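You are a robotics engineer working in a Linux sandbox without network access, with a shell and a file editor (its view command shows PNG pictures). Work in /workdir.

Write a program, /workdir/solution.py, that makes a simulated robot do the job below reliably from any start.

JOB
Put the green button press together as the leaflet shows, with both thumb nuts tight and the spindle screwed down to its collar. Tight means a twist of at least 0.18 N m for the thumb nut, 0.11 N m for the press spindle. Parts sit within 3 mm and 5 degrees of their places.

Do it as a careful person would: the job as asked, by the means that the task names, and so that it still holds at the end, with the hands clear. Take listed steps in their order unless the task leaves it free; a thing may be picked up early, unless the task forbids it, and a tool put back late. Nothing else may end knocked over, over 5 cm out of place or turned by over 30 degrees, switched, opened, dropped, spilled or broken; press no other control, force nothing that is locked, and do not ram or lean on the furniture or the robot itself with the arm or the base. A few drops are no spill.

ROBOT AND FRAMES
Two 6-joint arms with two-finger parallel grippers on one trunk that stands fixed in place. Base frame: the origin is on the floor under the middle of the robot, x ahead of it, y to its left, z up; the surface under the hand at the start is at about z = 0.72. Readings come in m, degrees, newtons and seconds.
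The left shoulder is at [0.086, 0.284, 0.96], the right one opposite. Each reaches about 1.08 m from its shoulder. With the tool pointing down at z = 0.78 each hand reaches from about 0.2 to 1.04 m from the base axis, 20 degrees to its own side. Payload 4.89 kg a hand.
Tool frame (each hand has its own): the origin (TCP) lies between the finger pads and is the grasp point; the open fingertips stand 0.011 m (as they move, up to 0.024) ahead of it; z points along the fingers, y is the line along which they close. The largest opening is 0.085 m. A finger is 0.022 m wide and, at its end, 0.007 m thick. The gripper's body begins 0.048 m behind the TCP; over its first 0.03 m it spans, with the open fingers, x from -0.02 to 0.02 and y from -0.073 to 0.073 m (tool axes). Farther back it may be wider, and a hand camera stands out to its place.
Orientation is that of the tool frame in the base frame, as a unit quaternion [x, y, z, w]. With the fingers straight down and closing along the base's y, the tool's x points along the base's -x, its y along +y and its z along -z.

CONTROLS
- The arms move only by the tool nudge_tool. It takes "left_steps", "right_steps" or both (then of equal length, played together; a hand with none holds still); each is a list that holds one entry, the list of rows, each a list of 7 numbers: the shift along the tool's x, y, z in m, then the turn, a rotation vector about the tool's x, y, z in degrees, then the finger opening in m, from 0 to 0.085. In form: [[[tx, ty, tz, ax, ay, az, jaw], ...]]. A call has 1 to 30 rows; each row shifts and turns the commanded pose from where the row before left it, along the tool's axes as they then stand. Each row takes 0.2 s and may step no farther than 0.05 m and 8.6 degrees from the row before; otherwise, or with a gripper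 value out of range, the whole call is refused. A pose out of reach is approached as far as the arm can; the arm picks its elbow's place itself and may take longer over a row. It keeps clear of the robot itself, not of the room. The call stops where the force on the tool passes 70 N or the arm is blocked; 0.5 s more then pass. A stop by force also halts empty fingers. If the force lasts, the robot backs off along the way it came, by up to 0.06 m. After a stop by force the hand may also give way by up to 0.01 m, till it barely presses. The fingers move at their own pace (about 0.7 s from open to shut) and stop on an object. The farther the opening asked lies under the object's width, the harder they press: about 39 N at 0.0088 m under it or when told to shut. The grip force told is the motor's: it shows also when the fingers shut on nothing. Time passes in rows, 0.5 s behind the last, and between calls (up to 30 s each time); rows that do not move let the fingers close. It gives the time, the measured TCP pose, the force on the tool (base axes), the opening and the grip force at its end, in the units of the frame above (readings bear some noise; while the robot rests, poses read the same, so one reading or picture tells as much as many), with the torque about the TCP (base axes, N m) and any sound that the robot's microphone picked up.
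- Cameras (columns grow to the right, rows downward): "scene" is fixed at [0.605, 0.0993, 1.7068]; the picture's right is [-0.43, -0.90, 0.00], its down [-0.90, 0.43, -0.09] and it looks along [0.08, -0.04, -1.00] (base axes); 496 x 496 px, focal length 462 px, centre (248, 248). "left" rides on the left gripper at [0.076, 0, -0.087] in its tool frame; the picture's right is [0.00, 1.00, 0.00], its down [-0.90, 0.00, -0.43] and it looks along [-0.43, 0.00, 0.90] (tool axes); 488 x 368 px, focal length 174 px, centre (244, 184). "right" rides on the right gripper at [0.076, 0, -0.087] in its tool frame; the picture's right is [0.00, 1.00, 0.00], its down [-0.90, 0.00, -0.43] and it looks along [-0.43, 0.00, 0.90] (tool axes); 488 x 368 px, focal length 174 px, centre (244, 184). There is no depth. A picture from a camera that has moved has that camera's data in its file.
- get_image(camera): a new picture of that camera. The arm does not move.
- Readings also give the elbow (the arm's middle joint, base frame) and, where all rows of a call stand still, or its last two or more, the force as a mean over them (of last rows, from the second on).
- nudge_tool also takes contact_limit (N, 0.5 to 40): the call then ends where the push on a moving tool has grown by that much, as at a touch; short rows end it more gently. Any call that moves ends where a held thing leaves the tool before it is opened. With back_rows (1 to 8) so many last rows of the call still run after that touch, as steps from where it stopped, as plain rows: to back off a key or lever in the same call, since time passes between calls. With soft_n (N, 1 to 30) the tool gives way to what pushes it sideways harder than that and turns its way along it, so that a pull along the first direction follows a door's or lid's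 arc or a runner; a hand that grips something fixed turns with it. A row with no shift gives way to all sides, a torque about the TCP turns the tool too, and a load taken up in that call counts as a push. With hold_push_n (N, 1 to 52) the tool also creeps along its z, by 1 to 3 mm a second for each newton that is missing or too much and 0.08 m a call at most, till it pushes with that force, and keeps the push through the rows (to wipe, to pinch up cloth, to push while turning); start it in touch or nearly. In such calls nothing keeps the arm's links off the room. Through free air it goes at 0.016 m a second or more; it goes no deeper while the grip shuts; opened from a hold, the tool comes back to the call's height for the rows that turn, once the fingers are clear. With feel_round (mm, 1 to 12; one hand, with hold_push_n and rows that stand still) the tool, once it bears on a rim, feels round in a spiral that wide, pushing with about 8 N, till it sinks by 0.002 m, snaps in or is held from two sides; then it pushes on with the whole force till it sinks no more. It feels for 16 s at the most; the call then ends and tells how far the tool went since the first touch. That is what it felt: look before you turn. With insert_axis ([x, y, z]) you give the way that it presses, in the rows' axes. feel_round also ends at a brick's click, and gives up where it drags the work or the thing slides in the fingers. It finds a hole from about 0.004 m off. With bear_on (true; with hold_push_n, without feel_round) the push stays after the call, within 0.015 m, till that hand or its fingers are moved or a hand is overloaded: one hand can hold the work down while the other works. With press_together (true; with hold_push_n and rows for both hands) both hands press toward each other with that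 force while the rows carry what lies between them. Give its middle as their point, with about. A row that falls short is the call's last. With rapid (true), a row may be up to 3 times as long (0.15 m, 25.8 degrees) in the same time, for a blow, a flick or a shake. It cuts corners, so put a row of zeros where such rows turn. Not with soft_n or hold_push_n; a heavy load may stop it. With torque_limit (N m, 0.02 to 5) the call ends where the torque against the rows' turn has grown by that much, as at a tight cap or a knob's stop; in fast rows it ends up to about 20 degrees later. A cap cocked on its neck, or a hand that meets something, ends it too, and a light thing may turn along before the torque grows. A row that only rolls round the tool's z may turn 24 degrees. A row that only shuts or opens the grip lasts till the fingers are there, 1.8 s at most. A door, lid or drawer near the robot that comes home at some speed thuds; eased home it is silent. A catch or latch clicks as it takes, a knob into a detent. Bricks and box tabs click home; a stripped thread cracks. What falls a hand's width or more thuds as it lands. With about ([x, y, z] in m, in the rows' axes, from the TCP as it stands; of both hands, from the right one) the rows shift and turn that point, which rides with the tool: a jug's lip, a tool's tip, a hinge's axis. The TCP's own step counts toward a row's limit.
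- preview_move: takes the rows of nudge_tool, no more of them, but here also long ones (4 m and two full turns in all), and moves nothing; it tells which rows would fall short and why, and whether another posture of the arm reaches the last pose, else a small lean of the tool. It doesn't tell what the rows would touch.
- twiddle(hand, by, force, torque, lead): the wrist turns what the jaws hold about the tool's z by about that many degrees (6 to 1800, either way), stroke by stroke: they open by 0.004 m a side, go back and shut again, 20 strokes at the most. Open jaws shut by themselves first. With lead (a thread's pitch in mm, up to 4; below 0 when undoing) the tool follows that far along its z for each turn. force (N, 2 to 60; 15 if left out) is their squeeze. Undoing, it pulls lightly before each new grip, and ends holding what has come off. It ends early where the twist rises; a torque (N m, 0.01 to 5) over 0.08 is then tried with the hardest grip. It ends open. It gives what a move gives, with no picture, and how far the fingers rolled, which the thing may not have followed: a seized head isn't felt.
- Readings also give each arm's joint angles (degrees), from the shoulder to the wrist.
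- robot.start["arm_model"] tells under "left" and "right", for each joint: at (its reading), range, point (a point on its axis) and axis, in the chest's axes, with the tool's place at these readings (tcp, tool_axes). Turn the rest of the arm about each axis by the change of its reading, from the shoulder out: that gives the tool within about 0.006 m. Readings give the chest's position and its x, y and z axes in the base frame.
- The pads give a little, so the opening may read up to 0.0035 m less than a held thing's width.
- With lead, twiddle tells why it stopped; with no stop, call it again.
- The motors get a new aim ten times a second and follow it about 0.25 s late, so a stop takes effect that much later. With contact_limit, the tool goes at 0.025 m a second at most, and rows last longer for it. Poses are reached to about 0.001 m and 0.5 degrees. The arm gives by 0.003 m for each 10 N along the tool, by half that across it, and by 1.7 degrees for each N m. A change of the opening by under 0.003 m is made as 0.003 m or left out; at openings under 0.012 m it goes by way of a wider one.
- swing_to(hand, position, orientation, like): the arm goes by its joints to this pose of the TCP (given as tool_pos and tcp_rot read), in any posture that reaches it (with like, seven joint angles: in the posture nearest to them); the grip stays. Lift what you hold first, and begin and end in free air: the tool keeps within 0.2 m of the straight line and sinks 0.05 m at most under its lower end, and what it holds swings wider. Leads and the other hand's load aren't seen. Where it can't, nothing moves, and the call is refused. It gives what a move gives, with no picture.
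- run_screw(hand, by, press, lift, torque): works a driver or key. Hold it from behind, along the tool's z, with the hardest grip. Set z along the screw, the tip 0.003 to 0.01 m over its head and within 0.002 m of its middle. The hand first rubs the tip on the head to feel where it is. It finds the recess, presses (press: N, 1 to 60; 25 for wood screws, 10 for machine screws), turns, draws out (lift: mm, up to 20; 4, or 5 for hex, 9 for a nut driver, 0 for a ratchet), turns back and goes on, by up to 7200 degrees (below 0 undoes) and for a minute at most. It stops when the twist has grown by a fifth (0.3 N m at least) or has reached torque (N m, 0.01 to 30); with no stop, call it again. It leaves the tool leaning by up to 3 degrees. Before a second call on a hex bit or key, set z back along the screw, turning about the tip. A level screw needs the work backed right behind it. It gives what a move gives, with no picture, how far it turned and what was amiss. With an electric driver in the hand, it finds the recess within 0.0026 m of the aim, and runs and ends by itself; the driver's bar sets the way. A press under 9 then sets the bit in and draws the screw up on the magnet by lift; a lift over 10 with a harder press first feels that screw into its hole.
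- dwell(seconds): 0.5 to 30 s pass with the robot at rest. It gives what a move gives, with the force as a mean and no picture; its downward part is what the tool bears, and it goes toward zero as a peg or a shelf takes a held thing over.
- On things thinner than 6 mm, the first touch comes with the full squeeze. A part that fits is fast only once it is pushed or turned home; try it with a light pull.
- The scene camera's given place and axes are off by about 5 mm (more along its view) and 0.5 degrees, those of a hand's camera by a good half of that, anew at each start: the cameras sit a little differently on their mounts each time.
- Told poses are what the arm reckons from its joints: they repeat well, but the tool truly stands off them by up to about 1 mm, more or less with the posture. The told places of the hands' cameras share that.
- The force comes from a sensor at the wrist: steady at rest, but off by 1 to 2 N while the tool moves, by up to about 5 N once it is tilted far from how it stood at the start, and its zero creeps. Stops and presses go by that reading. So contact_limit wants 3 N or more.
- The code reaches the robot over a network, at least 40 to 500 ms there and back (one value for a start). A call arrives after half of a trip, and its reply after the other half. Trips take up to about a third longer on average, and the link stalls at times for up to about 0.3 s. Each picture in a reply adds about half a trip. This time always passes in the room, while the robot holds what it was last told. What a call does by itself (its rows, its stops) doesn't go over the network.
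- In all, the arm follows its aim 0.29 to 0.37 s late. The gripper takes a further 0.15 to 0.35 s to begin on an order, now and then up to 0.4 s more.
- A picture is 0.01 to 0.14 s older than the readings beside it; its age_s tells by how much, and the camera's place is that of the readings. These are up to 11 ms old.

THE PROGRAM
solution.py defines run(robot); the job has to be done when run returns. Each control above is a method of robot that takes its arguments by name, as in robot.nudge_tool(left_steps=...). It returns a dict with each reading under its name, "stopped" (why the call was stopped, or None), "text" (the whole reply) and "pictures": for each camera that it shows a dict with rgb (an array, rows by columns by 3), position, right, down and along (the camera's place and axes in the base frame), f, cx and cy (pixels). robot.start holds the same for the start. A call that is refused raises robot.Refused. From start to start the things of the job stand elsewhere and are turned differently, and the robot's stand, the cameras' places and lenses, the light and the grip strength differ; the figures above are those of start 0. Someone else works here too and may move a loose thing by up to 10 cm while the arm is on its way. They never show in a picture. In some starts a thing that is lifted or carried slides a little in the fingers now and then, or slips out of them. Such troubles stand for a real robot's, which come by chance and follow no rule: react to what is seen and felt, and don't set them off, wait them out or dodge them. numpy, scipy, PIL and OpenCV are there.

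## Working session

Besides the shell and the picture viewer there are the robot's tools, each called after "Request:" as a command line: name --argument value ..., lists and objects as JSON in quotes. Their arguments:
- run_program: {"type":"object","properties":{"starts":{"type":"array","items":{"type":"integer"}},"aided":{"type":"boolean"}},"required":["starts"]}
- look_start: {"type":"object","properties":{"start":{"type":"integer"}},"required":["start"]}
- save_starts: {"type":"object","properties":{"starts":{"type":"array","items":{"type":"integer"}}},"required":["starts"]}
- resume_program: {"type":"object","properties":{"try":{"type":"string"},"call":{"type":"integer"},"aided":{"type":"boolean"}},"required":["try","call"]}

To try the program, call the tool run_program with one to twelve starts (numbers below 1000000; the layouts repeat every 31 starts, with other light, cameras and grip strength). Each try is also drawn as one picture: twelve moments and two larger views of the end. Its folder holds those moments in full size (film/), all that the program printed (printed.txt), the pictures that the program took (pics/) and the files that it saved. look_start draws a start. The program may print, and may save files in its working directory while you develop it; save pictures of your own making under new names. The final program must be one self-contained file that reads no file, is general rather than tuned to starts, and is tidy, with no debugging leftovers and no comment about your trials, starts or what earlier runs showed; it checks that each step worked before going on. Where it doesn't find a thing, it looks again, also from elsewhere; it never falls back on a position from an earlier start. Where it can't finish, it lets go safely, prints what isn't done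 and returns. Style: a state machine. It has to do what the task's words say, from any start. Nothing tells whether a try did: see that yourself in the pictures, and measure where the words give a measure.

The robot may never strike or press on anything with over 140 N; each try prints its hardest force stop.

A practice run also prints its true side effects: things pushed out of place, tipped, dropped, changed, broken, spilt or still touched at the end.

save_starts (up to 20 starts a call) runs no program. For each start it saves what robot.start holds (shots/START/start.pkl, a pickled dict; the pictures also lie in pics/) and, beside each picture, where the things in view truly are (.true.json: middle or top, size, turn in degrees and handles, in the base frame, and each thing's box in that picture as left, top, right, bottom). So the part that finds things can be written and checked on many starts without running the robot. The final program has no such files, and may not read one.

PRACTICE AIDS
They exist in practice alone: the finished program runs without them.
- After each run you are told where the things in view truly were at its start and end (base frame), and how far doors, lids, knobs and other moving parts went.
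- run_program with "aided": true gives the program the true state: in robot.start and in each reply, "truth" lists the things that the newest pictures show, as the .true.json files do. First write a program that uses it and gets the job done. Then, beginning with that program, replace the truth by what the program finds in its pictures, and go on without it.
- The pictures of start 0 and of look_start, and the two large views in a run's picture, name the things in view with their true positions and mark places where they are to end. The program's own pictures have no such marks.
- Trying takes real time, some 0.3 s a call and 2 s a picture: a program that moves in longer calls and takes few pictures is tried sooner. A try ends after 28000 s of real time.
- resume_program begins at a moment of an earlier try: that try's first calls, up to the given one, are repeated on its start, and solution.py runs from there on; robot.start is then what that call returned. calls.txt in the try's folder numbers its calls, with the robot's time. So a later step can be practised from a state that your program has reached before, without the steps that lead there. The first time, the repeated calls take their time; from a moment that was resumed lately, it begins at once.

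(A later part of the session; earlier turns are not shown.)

```bash
cd /workdir; cat dev/p3_motion.py dev/p4_plan.py
```

```text
# ---------------------------------------------------------------- moving

class Trouble(Exception):
    """A step did not work out; the job looks again and takes it up anew."""


class Hand:
    """One arm with its gripper and camera. Goals are poses of the TCP in the base frame."""
    LINKS, SIDESTEP, WRIST, TOOL = 0.817, 0.127, 0.1, 0.242

    def __init__(self, robot, readings, side):
        self.robot, self.readings, self.side = robot, readings, side
        self.sign = 1 if side == "left" else -1
        self.shoulder = np.add(readings["chest position"], readings["arm_model"][side]["point"][0])
        self.mount = Mount()
        self.aim, self.jaw = self.pose, OPEN
        self.load, self.span = None, 0.0
        self.rest = Pose((0.42, self.sign * 0.45, TABLE + 0.3), tool_axes(0))

    def reading(self, name):
        return self.readings[f"{self.side}_{name}"]

    @property
    def pose(self):
        return Pose(self.reading("tool_pos"), Rotation.from_quat(self.reading("tcp_rot")).as_matrix())

    def call(self, control, **arguments):
        reply = getattr(self.robot, control)(**arguments)
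        self.readings.update(reply)
        return reply

    def bearing(self, pose):
        """The heading of the arm's plane."""
        to_wrist = pose.p - self.TOOL * pose.R[:, 2] - self.shoulder
        return heading(to_wrist) + self.sign * math.degrees(math.asin(self.SIDESTEP / max(gap(to_wrist, (0, 0)), 0.2)))

    def posture(self, pose):
        """How much farther the arm could stretch at the pose, and how far its wrist is rolled."""
        bearing = math.radians(self.bearing(pose))
        ahead = np.array([math.cos(bearing), math.sin(bearing), 0])
        fingers = pose.R[:, 2]
        link = (fingers @ ahead) * Z - fingers[2] * ahead
        if np.linalg.norm(link) < 0.4 or fingers @ ahead < -0.7:
            return -1.0, 180.0
        link /= np.linalg.norm(link)
        wrist = pose.p - self.TOOL * fingers - self.WRIST * link
        if wrist[2] < TABLE + 0.11:
            return -1.0, 180.0
        arm = wrist - self.shoulder
        roll = math.degrees(math.acos(np.clip(-link @ pose.R[:, 0], -1, 1)))
        return self.LINKS - math.hypot(arm @ ahead, arm[2]), roll

    def between(self, start, goal, step, swing=7.5):
        """Poses on the straight way to the goal; the wrist rolls the way round that its range allows."""
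        ends = []
        for pose in (start, goal):
            tilt = Rotation.align_vectors([pose.R[:, 2]], [-Z])[0]
            bearing = self.bearing(pose)
            yaw = bearing + wrap(heading(-tilt.inv().apply(pose.R[:, 0])) - bearing)
            ends.append(np.r_[pose.p, tilt.as_rotvec(degrees=True), yaw])
        change = ends[1] - ends[0]
        angle = np.linalg.norm(change[3:6]) + abs(change[6])
        count = max(1, math.ceil(max(np.linalg.norm(change[:3]) / step, angle / swing)))
        return [Pose(v[:3], Rotation.from_rotvec(v[3:6], degrees=True).as_matrix() @ tool_axes(v[6]))
                for v in np.linspace(*ends, count + 1)[1:]]

    def play(self, poses, **options):
        """Runs through the poses, one row each; returns why it was stopped, or None."""
        for first in range(0, len(poses), 30):
            rows, aim = [], self.aim
            for pose in poses[first:first + 30]:
                row = aim.inverse() @ pose
                shift, swing = row.p.round(4), Rotation.from_matrix(row.R).as_rotvec(degrees=True).round(2)
                rows.append([*map(float, shift), *map(float, swing), self.jaw])
                aim = aim @ Pose(shift, Rotation.from_rotvec(swing, degrees=True).as_matrix())
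            stopped = self.call("nudge_tool", **{f"{self.side}_steps": [rows]}, **options)["stopped"]
            if not (stopped or "hold_push_n" in options) and np.linalg.norm(self.pose.p - aim.p) > 0.012:
                stopped = "the arm fell short"
            if stopped and "row's line" in stopped:
                self.aim = aim.at_height(self.pose.p[2])
            else:
                self.aim = self.pose if stopped or "hold_push_n" in options else aim
            if self.load and not self.holds():
                part, self.load = self.load.shape, None
                raise Trouble(f"the {part.name} slipped out of the fingers")
            if stopped:
                return stopped
        return None

    def way(self, *goals, step=0.045):
        poses = [self.aim]
        for goal in goals:
            poses += self.between(poses[-1], goal, step)
        return poses[1:]

    def move(self, *goals):
        """Goes through free air."""
        stopped = self.play(self.way(*goals) + [goals[-1]] * 2)
        if stopped:
            raise Trouble(f"the {self.side} arm was stopped: {stopped}")

    def lower(self, z, force):
        """Goes slowly straight down to a height, or till it touches; tells how far above it the tool stands."""
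        self.play(self.way(self.aim.at_height(z), step=0.01), contact_limit=force)
        return self.pose.p[2] - z

    def settle_at(self, goal, within=0.0006):
        """Goes to the goal and trims off what the arm's reading says is left."""
        self.move(goal)
        for _ in range(2):
            pose = self.pose
            square = pose.angle_to(goal) < 0.55
            if square and gap(pose.p, goal.p) < within and abs(pose.p[2] - goal.p[2]) < 0.001:
                break
            self.aim = Pose(pose.p, self.aim.R if square else pose.R)
            self.move(goal)

    def set_jaw(self, opening):
        self.jaw = float(np.clip(opening, 0, OPEN))
        self.play([self.aim])

    def holds(self):
        return -0.007 < self.reading("width") - self.span < 0.004

    def close_on(self, part, width):
        self.span = width
        self.set_jaw(0)
        if not self.holds():
            raise Trouble(f"the jaws missed the {part.name}")

    def look(self):
        picture = self.call("get_image", camera=self.side)["pictures"][self.side]
        return View(picture, self.mount, self.pose, self.reading("width"))


# ---------------------------------------------------------------- planning

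Place = namedtuple("Place", "pose rise drop")
Reach = namedtuple("Reach", "cost tool part opening rise")
Transfer = namedtuple("Transfer", "cost hand grip pick put")
Stroke = namedtuple("Stroke", "cost hand grip yaw sweep")


class Planner:
    """Chooses hands and grips that reach, and that keep clear of the given things.

    A Place is a pose for a part, the upright way (rise) that leads to it, and how far it may drop there.
    A Reach is the tool's pose for a part's pose; a Stroke is a clockwise sweep that starts at yaw.
    """
    LIFT, PLAY = 0.06, 0.013

    def __init__(self, hands, things, fine=False):
        self.hands, self.things, self.fine = hands, things, fine
        self.points = np.vstack([t.skin for t in things] + [np.zeros((1, 3))])
        self.walls = [t for t in things if t.shape is LEAFLET]
        self.ceiling = 0.02 + max([TABLE + BASE.height]
                                  + [t.skin[:, 2].max() for t in things if t.shape is not LEAFLET])

    def strain(self, hand, reach):
        """What it costs the arm to work there; endless where it can't."""
        tilt = reach.tool.tilt(-Z)
        if tilt > 80 or any(gap(reach.tool.p, h.rest.p) < 0.3 for h in self.hands if h is not hand):
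            return math.inf
        slack, roll = hand.posture(reach.tool.shifted(reach.rise * Z))
        slack = min(slack, hand.posture(reach.tool)[0])
        if slack < (0.003 if self.fine else 0.006) or roll > 163:
            return math.inf
        return tilt / 60 + (tilt / 60) ** 2 + 20 * max(0, 0.025 - slack) - 0.5 * slack + 0.2 + 0.4 * (roll / 180) ** 2

    def crowding(self, reach, near):
        """What it costs to come close to other things on the way down; endless where it would touch."""
        body = gripper(round(reach.opening, 3))
        room = math.inf
        for share in (0, 0.3, 0.65, 1):
            room = min(room, body.room(reach.tool.shifted(share * reach.rise * Z), near))
            if room < (0 if self.fine else 0.001):
                return math.inf
        return 120 * max(0, 0.007 - room)

    def near(self, point):
        return self.points[np.linalg.norm(self.points[:, :2] - point[:2], axis=1) < 0.33]

    def best(self, hand, reaches, bound=math.inf):
        best, near = None, self.near(reaches[0].part.p)
        for reach in sorted((r._replace(cost=r.cost + self.strain(hand, r)) for r in reaches), key=lambda r: r.cost):
            if reach.cost >= bound:
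                break
            cost = reach.cost + self.crowding(reach, near)
            if cost < bound:
                best, bound = reach._replace(cost=cost), cost
        return best

    def pick(self, hand, grip, thing):
        """A part may be taken askew, if it has room to swing square as the jaws close."""
        part, reaches = thing.shape, []
        axis, unit = (X, 6) if part.round else (Z, 15)
        skews = [0] if part.round and not self.fine else [0, unit, -unit, 2 * unit, -2 * unit]
        for spin, skew in itertools.product(part.spins(self.fine), skews):
            pose = thing.pose @ spin
            pose = pose.turned(turn(pose.R @ axis, skew), (pose @ grip.pose).p)
            slant = math.radians(abs(skew))
            opening = grip.width / math.cos(slant) + 2 * PAD * math.tan(slant) + self.PLAY
            reaches.append(Reach(abs(skew) / unit, pose @ grip.pose, pose, opening, self.LIFT))
        best = self.best(hand, reaches)
        if best and best.opening > grip.width + self.PLAY + 1e-6:
            if any(Thing(part, best.part).overlaps(t, -0.003) for t in self.things):
                return self.best(hand, reaches[::len(skews)])
        return best

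    def picks(self, thing):
        """All ways to take the thing up, the best first."""
        picks = []
        for grip, hand in itertools.product(thing.shape.grips(self.fine), self.hands):
            pick = self.pick(hand, grip, thing)
            if pick:
                picks.append(Transfer(grip.cost + pick.cost, hand, grip, pick, None))
        return sorted(picks, key=lambda p: p.cost)

    def put(self, hand, grip, part, place, bound=math.inf):
        reaches = []
        for spin, drop in itertools.product(part.spins(self.fine), np.linspace(0, place.drop, 4 if place.drop else 1)):
            pose = (place.pose @ spin).shifted(drop * Z)
            reaches.append(Reach(20 * drop, pose @ grip.pose, pose, grip.width + self.PLAY, place.rise - drop))
        return self.best(hand, reaches, bound)

    def transfer(self, picks, part, place):
        """The best of the picks for bringing the part to the place."""
        best, bound = None, math.inf
        for pick in picks:
            put = pick.cost < bound and self.put(pick.hand, pick.grip, part, place, bound - pick.cost)
            if put:
                bound = pick.cost + put.cost
                best = pick._replace(cost=bound, put=put)
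        return best

    def stroke(self, thing):
        """The best way to turn a nut or knob: the hand leans only where it could not reach otherwise."""
        part, strokes = thing.shape, []
        near = self.near(thing.pose.p)
        for lean in (0, 8, 16, 24, 32, 40):
            for hand, grip in itertools.product(self.hands, [part.grip(*part.holds[0, :2], a) for a in (lean, -lean)]):
                costs = []
                for yaw in range(0, -360, -15):
                    pose = Pose(thing.pose.p, turn(Z, yaw))
                    reach = Reach(0, pose @ grip, pose, part.width + self.PLAY, 0.02)
                    cost = self.strain(hand, reach)
                    costs.append(cost + self.crowding(reach, near) if cost < math.inf else cost)
                strokes += [Stroke(max((costs * 2)[k:k + 1 + sweep // 15]) + 120 / sweep, hand, grip, -15 * k, sweep)
                            for k in range(24) for sweep in (60, 120, 180)]
        best = min(strokes, key=lambda s: s.cost)
        return best if best.cost < math.inf else None

    def free_places(self, part, bench):
        """Roomy places on the table before the press, for the part's usual rest and then for its next one."""
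        taken = cKDTree(self.points[:, :2])
        spots = list(itertools.product(np.arange(-0.25, -0.12, 0.02), np.arange(-0.14, 0.15, 0.02), [0]))
        for rest, yaw in itertools.product(part.rests[:2], (180, 135, 225, 90, 270)):
            poses = [bench @ Pose(spot, turn(Z, yaw)) @ rest for spot in spots]
            rooms = [min(0.1, taken.query(pose(part.skin[::7])[:, :2])[0].min()) - 0.05 * gap(spot, (-0.19, 0))
                     for pose, spot in zip(poses, spots)]
            if max(rooms) > 0.005:
                yield Place(poses[np.argmax(rooms)], self.LIFT, 0)

    def down_to(self, hand, tool):
        """The pose as near to this one as the open hand can come from above, with room to spare."""
        pose = self.aloft(hand, tool)
        while pose.p[2] > tool.p[2] + 0.005:
            lower = pose.shifted(-0.01 * Z)
            if gripper(OPEN).room(lower, self.near(lower.p)) < 0.02 or hand.posture(lower)[0] < 0.005:
                break
            pose = lower
        return pose

    def aloft(self, hand, tool):
        """The pose raised over all that stands on the table, and drawn back into reach and off the leaflets."""
        body = np.vstack([gripper(0.03).corners, gripper(OPEN).corners] + ([hand.load.skin] if hand.load else []))
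        tool = tool.shifted(max(0, self.ceiling - tool(body)[:, 2].min()) * Z)
        back = -turn(Z, heading(tool.p - hand.shoulder))[:, 0]
        for pose in (tool.shifted(back * d) for d in np.arange(0, 0.3, 0.004)):
            if hand.posture(pose)[0] > 0.005 and all(
                    w.shape.solids[0].depth_outside(w.pose.inverse()(pose(body))).min() > 0.02 for w in self.walls):
                return pose
        return tool

    def route(self, hand, goal):
        """Waypoints from where the hand is, up and across to above the goal."""
        start = self.aloft(hand, hand.aim)
        return [start] + [self.aloft(hand, p) for p in hand.between(start, self.aloft(hand, goal), 0.04, 7)]
```

```bash
cd /workdir; cat dev/p5_job.py
```

```text
# ---------------------------------------------------------------- the job

class Step:
    """Where a part goes: along the base, and the heights (mm) of its underside.

    It meets the press at entry and is home at home. A threaded part is set down at start and then turned
    down at pitch till it takes the twist, and snug degrees more. A plain part may be let go up to drop
    above its home.
    """

    def __init__(self, part, along, entry, home, drop=0, start=None, pitch=0, twist=0, snug=0, host=None):
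        self.part, self.host, self.twist, self.snug = part, host, twist, snug
        self.along, self.entry, self.home, self.drop, self.pitch = np.array([along, entry, home, drop, pitch]) / 1000
        self.start = self.home if start is None else start / 1000


STEPS = [Step(LOWER_DIE, 0, 22, 12),
         Step(RING, 0, 46, 36, host=LOWER_DIE),
         *[Step(SPRING, x, 135.5, 22, drop=12) for x in POSTS],
         Step(RAM, 0, 135.5, 74, drop=30),
         Step(UPPER_DIE, 0, 86, 62, drop=6, host=RAM),
         Step(BRIDGE, 0, 135.5, 112),
         *[Step(NUT, x, 135.5, 128, start=134.5, pitch=1.25, twist=0.21, snug=45) for x in POSTS],
         Step(SPINDLE, 0, 132, 98, start=110, pitch=3, twist=0.2, host=BRIDGE)]

FIRST_LOOKS = [(0.72, 0.19, -20, 12), (0.6, 0.1, 0, 0), (0.8, 0.3, -40, 15), (0.5, 0.3, 0, 0)]
SURVEY = [(-0.14, 0.17, 0, 0), (0.07, 0.19, 0, 15), (0, 0.01, -90, 0), (-0.01, 0, 50, 0)]
WIDER_SURVEY = [(-0.2, 0.03, 0, 0), (-0.1, 0.3, 0, 0), (0.12, 0.3, 0, 25), (0.12, 0.08, 0, 25), (0, 0.15, 90, 0)]
THREE_SIDES = [(-110, 0), (0, 15), (110, 0)]
BASE_TOP = list(itertools.product((-0.07, -0.035, 0, 0.035, 0.07), (-0.025, 0.025), [0.022]))
IN_HAND = np.array([2e-3, 2e-4, 2e-3, 0.005, 0.06, 0.005])
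ON_PRESS = np.array([1.5e-3, 1.5e-3, 2e-4, 0.02, 0.02, 0.02])
PROPPED = np.array([5e-3, 5e-3, 5e-3, 0.2, 0.2, 0.2])
DISHED = 0.032


class Job:
    """The state machine. Each state is a method that returns the next state, or None at the end."""

    def __init__(self, robot):
        self.robot, readings = robot, dict(robot.start)
        self.hands = [Hand(robot, readings, side) for side in ("left", "right")]
        self.hand = self.hands[0]
        self.views = [View(robot.start["pictures"][h.side], h.mount, h.pose, OPEN) for h in self.hands]
        self.base, self.bench = None, None
        self.fixtures, self.loose, self.mounted, self.leads = [], [], [], []
        self.thing, self.plan, self.direct, self.tight = None, None, True, False
        self.setbacks, self.dished = 0, DISHED

    def run(self):
        state = self.find_base
        while state:
            try:
                state = state()
            except (Trouble, self.robot.Refused) as trouble:
                self.note(trouble)
                state = None if state == self.give_up else self.recover
            if state and self.setbacks > 14:
                state, self.setbacks = self.give_up, 0

    def note(self, setback):
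        print(f"Setback: {setback}.")
        self.setbacks += 1

    # What is known, and moves that many states share.

    @property
    def step(self):
        return STEPS[len(self.mounted)]

    def known(self, but=None):
        likely = [t for t in self.leads if t.match > t.shape.sure]
        return [t for t in [self.base, *self.fixtures, *self.mounted, *self.loose, *likely] if t and t is not but]

    def planner(self, but=None, fine=False):
        return Planner(self.hands, self.known(but), fine)

    def missing(self):
        parts = [step.part for step in STEPS[len(self.mounted):]]
        for thing in self.loose:
            parts.remove(thing.shape)
        return parts

    def seat(self, step, height):
        """The pose of a step's part at a height, centred on the part that takes it."""
        pose = self.base.pose @ Pose((step.along, 0, height))
        host = next((t for t in self.mounted if t.shape is step.host), None)
        return Pose((*host.pose.p[:2], pose.p[2]), pose.R) if host else pose

    def on_press(self):
        step = self.step
        return Place(self.seat(step, step.start), step.entry - step.start + 0.008, step.drop)

    def forget(self, thing):
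        self.loose = [t for t in self.loose if t is not thing]

    def use(self, hand):
        """Makes room for a hand by parking the other one."""
        for other in self.hands:
            if other is not hand:
                self.park(other)
        self.hand = hand

    def park(self, hand):
        if gap(hand.aim.p, hand.rest.p) > 0.01:
            hand.move(*self.planner().route(hand, hand.rest))

    def look_from(self, pose):
        hand = self.hand
        if not hand.load:
            hand.jaw = OPEN
        hand.move(*self.planner().route(hand, pose))
        return hand.look()

    def look_round(self, spots):
        """Pictures from both hands, at spots (ahead, aside, yaw, lean) about the base."""
        views = []
        for hand in sorted(self.hands, key=lambda h: h is not self.hand):
            self.use(hand)
            views += [self.look_from(self.bench @ Pose((ahead, hand.sign * aside, 0.19),
                                                       tool_axes(hand.sign * yaw, lean)))
                      for ahead, aside, yaw, lean in spots]
        return views

    def look_aside(self, pose):
        """Pictures from beside a pose and from over it."""
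        back, side = (turn(Z, heading(pose.R[:, 1]) + a)[:, 0] for a in (-90, 0))
        side *= math.copysign(1, side @ (self.hand.shoulder - pose.p))
        return [self.look_from(pose.shifted(0.04 * back + 0.06 * side)), self.look_from(pose)]

    def follow_press(self, views):
        """Finds the base anew, near where it was, and takes the mounted parts along."""
        held = [Thing(self.hand.load.shape, v.tool @ self.hand.load.pose) for v in views if self.hand.load]
        if held:
            views = [v.without([t]) for v, t in zip(views, held)]
        base = fit(BASE, self.base.pose, views, self.known(self.base), reaches=(5, 3, 2, 1.5, 1.5))
        if base.match < 0.4:
            found = search([BASE], views, [], self.base.pose.p, 0.13, blur=1.0)
            if not found:
                raise Trouble("the base is not where it was")
            base = found[0]
            if base.pose.angle_to(self.base.pose) > 90:
                base.pose = base.pose @ Pose(R=turn(Z, 180))
        shift = base.pose @ self.base.pose.inverse()
        for thing in self.mounted:
            thing.pose = shift @ thing.pose
        self.base.pose, self.base.match = base.pose, base.match

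    def take_stock(self, views, middle, radius):
        """Checks what stands on the table against new pictures, and looks in them for what is missing."""
        self.leads = []
        for thing in self.loose + [t for t in self.fixtures if t.shape is BLOCK]:
            near = showing(views, thing.middle, self.known(thing))[:4]
            if len(near) > 1 and gap(thing.middle, middle) < radius:
                seen = fit(thing.shape, thing.pose, near, self.known(thing), reaches=(4, 3, 2, 1.5, 1.5))
                if seen.match > 0.7 * thing.shape.sure:
                    thing.pose = seen.pose
                else:
                    self.forget(thing)
        spots = [spot for spot in self.base.pose(BASE_TOP) if gap(spot, middle) < radius]
        for part in dict.fromkeys(self.missing()):
            self.leads += strays(part, views, self.known(), middle, radius, spots)

    def see_hold(self, view):
        """Looks whether the part has slid in the fingers, and if so how it is held now."""
        load = self.hand.load
        seen = fit(load.shape, load.pose, [view.from_tool()], freedom=IN_HAND, reaches=(6, 4, 2, 1.5, 1.5))
        if seen.match < 0.8 * load.shape.sure:
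            raise Trouble(f"the {load.shape.name} has shifted in the fingers")
        if np.linalg.norm(seen.middle - load.middle) > 0.0025 or seen.pose.angle_to(load.pose) > 3.5:
            load.pose = seen.pose

    def back_off(self, height):
        """Straight up, as far as the arm reaches."""
        hand = self.hand
        poses = [hand.aim.shifted(h * Z) for h in np.arange(height, 0, -0.005)]
        hand.move(next((p for p in poses if hand.posture(p)[0] > 0.002), hand.aim))

    def let_go(self, rise):
        self.hand.load = None
        self.hand.set_jaw(self.hand.span + Planner.PLAY)
        self.back_off(rise)

    # The states.

    def find_base(self):
        for x, y, yaw, lean in FIRST_LOOKS:
            for hand in self.hands:
                hand.move(Pose((x, hand.sign * max(y, 0.19), TABLE + 0.31), tool_axes(hand.sign * yaw, lean)))
                self.views.append(hand.look())
            found = search([BASE], self.views, [], (0.75, 0), 0.33, blur=1.5)
            if found:
                self.base = found[0]
                self.bench = Pose(self.base.pose.p, turn(Z, wrap(heading(self.base.pose.R[:, 1]), 180)))
                self.fixtures = search([LEAFLET] * 2, self.views, [], self.bench.p, 0.7, cell=0.005)
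                return self.survey
        print("The press base was not found.")
        return self.give_up

    def survey(self):
        views = self.look_round(SURVEY)
        calibrate([self.base], views)
        if fit(BASE, self.base.pose, views).match < 0.55:
            self.base, self.views = None, views
            raise Trouble("what was taken for the base is not it")
        self.fixtures = search([LEAFLET] * 2, self.views + views, [self.base], self.bench.p, 0.7, cell=0.005)
        found = search([BLOCK] + self.missing(), self.views[2:] + views, self.known(), self.bench.p, 0.42)
        calibrate([self.base] + [t for t in found if t.match > 0.65], views, reaches=(2, 1.5, 1.5))
        self.fixtures += [t for t in found if t.shape is BLOCK]
        self.loose = [t for t in found if t.shape is not BLOCK]
        return self.choose

    def seek(self):
        """Looks for the missing parts all over the table."""
        self.note(f"the {self.step.part.name} is missing")
        views = self.look_round(SURVEY + WIDER_SURVEY)
        self.follow_press(views)
        self.take_stock(views, self.bench.p, 0.5)
        return self.choose

    def examine(self):
        """Looks closely whether the part is at the likeliest place, and how it lies there."""
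        part = self.step.part
        lead = next(t for t in self.leads if t.shape is part)
        self.leads.remove(lead)
        self.use(min(self.hands, key=lambda h: gap(h.shoulder, lead.middle) - 0.08 * (h is self.hand)))
        hand, known, views = self.hand, self.known(), []
        planner, hand.jaw = Planner(self.hands, known + [lead]), OPEN
        for yaw, lean in THREE_SIDES:
            axes = tool_axes(heading(lead.middle - hand.shoulder) + yaw, lean)
            pose = planner.down_to(hand, Pose(lead.middle + 0.055 * Z, axes))
            hand.move(*planner.route(hand, pose), pose)
            views.append(hand.look())
        rivals = poses_at(part, np.r_[lead.middle[:2], lead.skin[:, 2].min()], views, known) if part.round else []
        rivals = [t for t in rivals + [fit(part, lead.pose, views, known)] if t.clear_of(known)]
        seen = max(rivals, key=lambda t: t.match, default=Thing(part, lead.pose))
        propped = fit(part, seen.pose, views, known, PROPPED, (6, 5, 4, 3, 3, 2, 1.5, 1.5))
        seen = propped if propped.match > seen.match + 0.12 else seen
        if seen.match < 0.8 * part.sure:
            self.setbacks += 1
            return self.choose
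        if part is LOWER_DIE:
            seen.pose = self.right_way_round(seen, lead, views)
        self.loose.append(seen)
        self.leads = [t for t in self.leads if t.shape is not part]
        return self.choose

    def right_way_round(self, die, before, views):
        """The lower die's ends are alike but for the dish in its top, which shows only when it stands."""
        poses = [die.pose, die.pose @ die.shape.flip]
        up, down = sorted(poses, key=Pose.tilt)
        if up.tilt() > 25:
            return min(poses, key=lambda pose: pose.tilt(before.pose.R[:, 2]))
        uneven = unevenness(Thing(die.shape, up), views)
        if uneven > self.dished:
            return up
        self.dished = min(DISHED, 1.6 * uneven)
        return down

    def choose(self):
        """Plans the next step: straight to the press, or else by way of a better place on the table."""
        if len(self.mounted) == len(STEPS):
            return self.finish
        things = [t for t in self.loose if t.shape is self.step.part]
        if not things:
            return self.examine if any(t.shape is self.step.part for t in self.leads) else self.seek
        for fine, thing in itertools.product((False, True), things):
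            planner, part = self.planner(thing, fine), thing.shape
            picks = planner.picks(thing)
            press = [self.on_press()] if thing.rests_as_usual() else []
            for place in itertools.chain(press, planner.free_places(part, self.bench)):
                self.plan = planner.transfer(picks, part, place)
                if self.plan:
                    self.thing, self.direct = thing, any(place is p for p in press)
                    return self.approach
        self.note(f"no hand can take the {self.step.part.name} where it lies")
        self.setbacks += 4
        self.loose, self.leads = [t for t in self.loose if t not in things], things + self.leads
        return self.choose

    def approach(self):
        """Looks at the part from right above its grip: it may have been moved."""
        thing, pick = self.thing, self.plan.pick
        self.use(self.plan.hand)
        hand, planner = self.hand, self.planner()
        over = pick.tool.shifted(pick.rise * Z)
        hand.jaw = OPEN if gripper(OPEN).room(over, planner.points) > 0.01 else pick.opening
        hand.move(*planner.route(hand, over), over)
        seen = fit(thing.shape, thing.pose, [hand.look()], self.known(thing), reaches=(4, 3, 2, 1.5, 1.5))
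        if seen.match < 0.6 * thing.shape.sure:
            raise Trouble(f"the {thing.shape.name} is not where it was")
        shift = seen.pose @ thing.pose.inverse()
        thing.pose = seen.pose
        self.plan = self.plan._replace(pick=pick._replace(tool=shift @ pick.tool, part=shift @ pick.part))
        return self.grasp

    def grasp(self):
        hand, thing, pick = self.hand, self.thing, self.plan.pick
        hand.jaw = pick.opening
        hand.settle_at(pick.tool.shifted(pick.rise * Z), within=0.001)
        if hand.lower(pick.tool.p[2], 8) > 0.002:
            raise Trouble(f"something is in the way of the {thing.shape.name}")
        hand.close_on(thing.shape, self.plan.grip.width)
        held, centred = hand.pose.inverse() @ pick.part, self.plan.grip.pose.inverse()
        hand.load = Thing(thing.shape, Pose((held.p[0], centred.p[1], held.p[2]), centred.R))
        self.loose.remove(thing)
        self.back_off(pick.rise)
        return self.carry if self.direct else self.set_down

    def carry(self):
        """Brings the part over the press, and sees how both truly stand."""
        hand, load, put = self.hand, self.hand.load, self.plan.put
        views = self.look_aside(upright(put.tool, 40).shifted(put.rise * Z))
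        self.see_hold(views[-1])
        self.follow_press(views)
        grip = Grip(0, load.pose.inverse(), hand.span)
        put = self.planner(fine=True).put(hand, grip, load.shape, self.on_press())
        if not put:
            raise Trouble(f"the {load.shape.name} cannot reach its seat as it is held")
        self.plan = self.plan._replace(put=put)
        return self.insert

    def insert(self):
        """Lowers the part into its seat, and feels round for the way in where it meets a rim."""
        hand, step, put = self.hand, self.step, self.plan.put
        over = put.tool.shifted(put.rise * Z)
        hand.move(*self.planner().route(hand, over))
        hand.settle_at(over)
        felt, left, enough = 0, math.inf, np.clip((step.entry - step.start - step.drop) / 2, 0.0025, 0.006)
        while left > enough:
            before, left = left, hand.lower(put.tool.p[2] - 0.002, 4) - 0.002
            if left > max(enough, before - 0.001):
                felt += 1
                if felt > 2:
                    raise Trouble(f"the {step.part.name} does not go in")
                hand.play([hand.aim] * 2, hold_push_n=8, feel_round=4, insert_axis=[*map(float, -hand.aim.R[2])])
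                left = hand.pose.p[2] - put.tool.p[2]
        self.thing, self.tight = Thing(step.part, self.seat(step, step.start)), False
        self.let_go(put.rise + 0.01)
        return self.tighten if step.pitch else self.check

    def tighten(self):
        """Turns a threaded part down stroke by stroke, till it takes the twist."""
        step, thing = self.step, self.thing
        self.loose.append(thing)
        stroke = self.planner(thing).stroke(thing)
        if not stroke:
            raise Trouble(f"no hand can turn the {step.part.name}")
        self.use(stroke.hand)
        hand, width = self.hand, step.part.width
        height = thing.pose.p[2] - TABLE

        def tool(angle, height):
            return Pose(self.seat(step, max(height, step.home)).p, turn(Z, stroke.yaw - angle)) @ stroke.grip

        self.follow_press(self.look_aside(tool(0, height + 0.03)))
        hand.jaw = width + Planner.PLAY
        hand.settle_at(tool(0, height + 0.03))
        if hand.lower(tool(0, height).p[2], 8) > 0.002:
            raise Trouble(f"something is in the way of the {step.part.name}")
        lead, slow = step.pitch / 360, False
        while height > step.home - 2.5 * step.pitch:
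            hand.close_on(step.part, width)
            angles = np.arange(1.5, 46, 1.5) if slow else np.arange(7.5, stroke.sweep + 1, 7.5)
            resists = hand.play([tool(a, height - lead * a) for a in angles], torque_limit=step.twist)
            turned = wrap(heading(tool(90, height).R[:, 1]) - heading(hand.aim.R[:, 1])) + 90
            height -= lead * turned
            if slow and resists:
                hand.play([tool(turned + a, height) for a in np.arange(1.5, step.snug + 1, 1.5)])
                break
            slow = bool(resists)
            hand.set_jaw(width + 0.008)
            hand.play([tool(a, height) for a in np.linspace(turned, 0, 2 + int(abs(turned) / 7.5))[1:]])
        else:
            raise Trouble(f"the {step.part.name} does not get tight")
        hand.set_jaw(width + 0.008)
        self.tight = True
        self.back_off(0.03)
        return self.check

    def check(self):
        """Looks whether the part is home, or else where on the press it stands."""
        step, hand = self.step, self.hand
        self.forget(self.thing)
        seat = self.seat(step, step.entry)
        views = self.look_aside(upright(Pose(seat.p + 0.04 * Z, hand.aim.R), 40))
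        self.follow_press(views)
        fits = [fit(step.part, self.seat(step, height), views, self.known(), ON_PRESS)
                for height in np.arange(step.home, step.entry + 0.002, 0.004)]
        seen = max(fits, key=lambda t: t.match + 0.1 * (t is fits[0]))
        if seen.match < 0.8 * step.part.sure:
            return self.look_near
        home = self.seat(step, step.home)
        sits = np.linalg.norm(seen.pose.p - home.p) < 0.0027 and seen.pose.tilt() < 4
        self.thing = seen
        if sits and (self.tight or not step.pitch):
            self.mounted.append(Thing(step.part, Pose((*seen.pose.p[:2], home.p[2]), home.R)))
            self.setbacks, self.tight, self.thing = 0, False, None
            return self.choose
        self.note(f"the {step.part.name} is not home yet")
        if step.pitch:
            return self.tighten
        self.loose.append(seen)
        return self.choose

    def set_down(self):
        """Sets the part down on the table, to take it anew."""
        hand, load = self.hand, self.hand.load
        planner, grip = self.planner(fine=True), Grip(0, load.pose.inverse(), hand.span)
        puts = (planner.put(hand, grip, load.shape, place) for place in planner.free_places(load.shape, self.bench))
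        put = next(filter(None, puts), None)
        if not put:
            raise Trouble(f"there is no room to set the {load.shape.name} down")
        hand.move(*planner.route(hand, put.tool), put.tool.shifted(0.025 * Z))
        hand.lower(put.tool.p[2] - 0.006, 5)
        self.leads.insert(0, Thing(load.shape, put.part, 1.0))
        self.setbacks += 1
        self.let_go(put.rise)
        return self.examine

    def recover(self):
        """Gets the hand free, and looks for the part again."""
        hand = self.hand
        if not hand.load:
            hand.set_jaw(max(hand.reading("width"), self.step.part.width) + 0.008)
        self.back_off(0.06)
        if hand.load:
            return self.set_down
        if not self.base:
            return self.find_base
        self.forget(self.thing)
        return self.check if gap(hand.pose.p, self.base.pose.p) < 0.1 else self.look_near

    def look_near(self):
        """Looks for the part round the hand."""
        middle = self.hand.pose.at_height(TABLE + 0.18).p
        bearing = heading(middle - self.hand.shoulder)
        views = [self.look_from(Pose(middle, tool_axes(bearing + yaw, lean))) for yaw, lean in THREE_SIDES]
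        self.take_stock(views, middle, 0.25)
        return self.choose

    def finish(self):
        for hand in self.hands:
            self.park(hand)
        print("The press is put together.")

    def give_up(self):
        """Sets down what is held, and leaves the hands clear."""
        print("Not done:", ", ".join(step.part.name for step in STEPS[len(self.mounted):]))
        hand = self.hand
        if hand.load:
            hand.lower(TABLE, 5)
            self.let_go(0.06)
        for hand in self.hands:
            self.park(hand)


def run(robot):
    Job(robot).run()
```

```bash
cd /workdir; cat dev/spy.py; cat dev/e10.py; cat dev/brief.sh dev/show.sh; cat tmp/v.py; ls runs; ls runs/020* | head -40
```

```text
# ---- development only: log of all calls
import pickle as _pickle, time as _time, traceback as _tb
_log = open('log.txt', 'w')
def _say(*a): print(*a, file=_log, flush=True)
def _v(x, k=1000): return '(' + ' '.join(f'{v*k:.1f}' for v in np.ravel(x)) + ')'
class _Spy:
    def __init__(s, robot):
        s.robot, s.start, s.Refused = robot, robot.start, robot.Refused
        s.last = dict(robot.start); s.f = open('log.pkl', 'wb'); s.n = 0
        s.dump('start', {}, robot.start)
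    def dump(s, name, kw, r):
        d = dict(s.last); d['pictures'] = {k: dict(p, rgb=cv2.imencode('.png', np.asarray(p['rgb']))[1]) for k, p in r.get('pictures', {}).items()}
        _pickle.dump((name, kw, d), s.f); s.f.flush()
    def __getattr__(s, name):
        def call(**kw):
            r = getattr(s.robot, name)(**kw); s.n += 1
            s.last.update(r); s.dump(name, kw, r)
            opts = {k: v for k, v in kw.items() if not k.endswith('_steps') and k != 'insert_axis'}
            if name != 'get_image':
                h = 'left' if 'left_steps' in kw or kw.get('hand') == 'left' else 'right'
                snd = [l for l in r['text'].split('\n') if 'sound' in l.lower() or 'heard' in l.lower()]
                _say(f"    {s.n} t{r['time_s']:.0f} {h[0]} {len(kw.get(h+'_steps', [[]])[0])} {opts or ''} p{_v(r[h+'_tool_pos'])} F{_v(r[h+'_contact_force'],1)} M{np.round(r[h+'_moment'],2).tolist()} w{r[h+'_width']*1000:.1f}", (r['stopped'] or '')[:110], *snd)
            return r
        return call
def _wrap(name):
    f = getattr(Job, name)
    def g(self):
        _say(f'== {name} call {self.robot.n} step {len(self.mounted)}' + (f' tilt {self.thing.pose.tilt():.0f} direct {self.direct} w{self.plan.grip.width*1000:.0f} lean {self.plan.pick.tool.tilt(-Z):.0f}/{self.plan.put.tool.tilt(-Z):.0f} cost {self.plan.cost:.1f}' if name == 'approach' and self.plan.put else ''))
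        _pickle.dump(('state', name, dict(n=self.robot.n, things=[(t.shape.name, t.pose.p, t.pose.R, t.match) for t in self.known()], mounts=[h.mount.error for h in self.hands],
            load=self.hand.load and (self.hand.load.shape.name, self.hand.load.pose.p, self.hand.load.pose.R), mounted=len(self.mounted))), self.robot.f)
        try: return f(self)
        except Exception as e:
            _say('!! ', name, repr(e)); raise
    g.__name__ = name; setattr(Job, name, g)
for _n in 'find_base survey seek examine choose approach grasp carry insert tighten check set_down look_near recover finish give_up'.split():
    if hasattr(Job, _n): _wrap(_n)
_fit = fit
def fit(shape, pose, views, *a, **k):
    t = _fit(shape, pose, views, *a, **k)
    import sys
    who = sys._getframe(1).f_code.co_name
    if who == '<listcomp>' or who == '<genexpr>': who = sys._getframe(2).f_code.co_name
    if who not in ("search", "strays", "poses_at") and not (who == "check" and t.match < 0.3):
        _say(f'  fit[{who}] {shape.name} m{t.match:.2f} at{_v(t.middle)} d{_v(t.middle - pose(shape.height/2*Z))} r{_v(Rotation.from_matrix(t.pose.R @ pose.R.T).as_rotvec(degrees=True),1)}')
    return t
_search = search
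def search(shapes, *a, **k):
    f = _search(shapes, *a, **k)
    _say('  search', len(shapes), ' '.join(f'{t.shape.name}:{t.match:.2f}{_v(t.middle)}' for t in f))
    return f
_strays, _uneven = strays, unevenness
def strays(part, *a, **k):
    f = _strays(part, *a, **k)
    _say('  strays', part.name, ' '.join(f'{t.match:.2f}{_v(t.middle)}t{t.pose.tilt():.0f}' for t in f))
    return f
def unevenness(*a):
    u = _uneven(*a); _say(f'  uneven {u:.3f}'); return u
_run = run
def run(robot):
    try: _run(_Spy(robot))
    except Exception: _say(_tb.format_exc()); print(_tb.format_exc()[-600:])

# injected drops: at a chosen moment of carrying, the jaws open by themselves
_carry, _grasp = Job.carry, Job.grasp
def _drop(self, why):
    hand = self.hand; part = hand.load.shape
    _say('** injected drop', part.name, why)
    hand.load = None; hand.jaw = min(OPEN, hand.span + 0.02); hand.play([hand.aim] * 4)
    raise Trouble(f'the {part.name} slipped out of the fingers')
def carry(self):
    if not hasattr(self, 'rng'):
        self.rng = np.random.default_rng(int(abs(self.base.pose.p[0]) * 1e7) % 100000)
        self.todo = set(self.rng.choice([0, 0, 0, 1, 1, 2, 3, 4, 5, 5, 7, 8, 9], 4).tolist())
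    k = len(self.mounted)
    if k in self.todo:
        self.todo.remove(k); hand, put = self.hand, self.plan.put
        way = self.planner().route(hand, upright(put.tool, 40))
        hand.move(*way[:1 + int(self.rng.uniform(0, 0.75) * len(way))])
        _drop(self, 'in carry')
    return _carry(self)
Job.carry = carry
#!/bin/sh
# brief.sh RUN FROM TO : states, fits and stops only
awk -v a=$2 -v b=$3 '/^    [0-9]+ t/{n=$1; if($0!~/stopped|heard|hold_push/) next} /^== /{n=$4} n>=a&&n<=b' /workdir/runs/$1/log.txt | grep -v 'follow_press\|== choose\|== grasp\|== recover' | sed "s/contact_limit/cl/; s/torque_limit/tl/; s/hold_push_n/hp/; s/ M\[[^]]*\]//; s/stopped in row/row/; s/: the force on the tool changed.*/ touch/; s/ ([a-z]* hand)//; s/^ *//; s/; the commanded pose is now the measured one//; s/\.[0-9]\([ )]\)/\1/g; s/ call / /" | cut -c1-${4:-170}
#!/bin/sh
# show.sh RUN FROM TO : log lines between calls
awk -v a=$2 -v b=$3 '/^    [0-9]+ t/{n=$1} n>=a&&n<=b' /workdir/runs/$1/log.txt | sed 's/contact_limit/cl/; s/torque_limit/tl/; s/hold_push_n/hp/; s/ M\[[^]]*\]//; s/stopped in row/row/; s/: the force on the tool changed.*/ touch/; s/ ([a-z]* hand)//; s/^ *//' | cut -c1-${4:-170}
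# v.py RUN x,y,z half scale n1 n2 ... : crops of pictures with known things drawn
exec(open('/workdir/dev/lib.py').read())
L=load(sys.argv[1]); c=np.array(eval(sys.argv[2]))/1000; h=int(sys.argv[3]); sc=float(sys.argv[4]); C=calls(L); ims=[]
ns=[]
for a in sys.argv[5:]:
    lo,_,hi=a.partition('-'); ns+=[n for n in range(int(lo),int(hi or lo)+1) if C[n][0]=='get_image']
for n in ns:
    v=view_at(L,n); im=draw(v,things(state_at(L,n)),sc,(c,h)); cv2.putText(im,str(n),(2,14),0,0.5,(0,0,255),1); ims.append(im)
tile(ims,min(len(ims),1400//(2*h)))
002_start1
004_start0
005_start0
006_start0
007_start0
007_start11
007_start5
007_start6
008_start0
009_start0
010_start0
011_start0
011_start1
011_start13
011_start21
011_start23
011_start28
012_start0
012_start1
012_start2
013_start1
013_start13
013_start2
013_start3
013_start4
013_start5
013_start6
013_start7
014_start2
015_start2
016_start2
017_start2
018_start10
018_start11
018_start12
018_start14
018_start15
018_start16
018_start17
018_start18
018_start19
018_start20
018_start8
018_start9
019_start1
019_start21
019_start22
019_start23
019_start24
019_start25
019_start26
019_start27
019_start29
019_start3
019_start30
019_start5
020_start17
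020_start21
020_start22
020_start23
020_start24
020_start25
020_start26
020_start27
020_start28
020_start29
020_start30
020_start4
runs/020_start17:
calls.txt
film
film.png
log.pkl
log.txt
pics
printed.txt
solution.py

runs/020_start21:
calls.txt
film
film.png
log.pkl
log.txt
pics
printed.txt
solution.py

runs/020_start22:
calls.txt
film
film.png
log.pkl
log.txt
pics
printed.txt
solution.py

runs/020_start23:
calls.txt
film
film.png
log.pkl
log.txt
pics
printed.txt
solution.py
```

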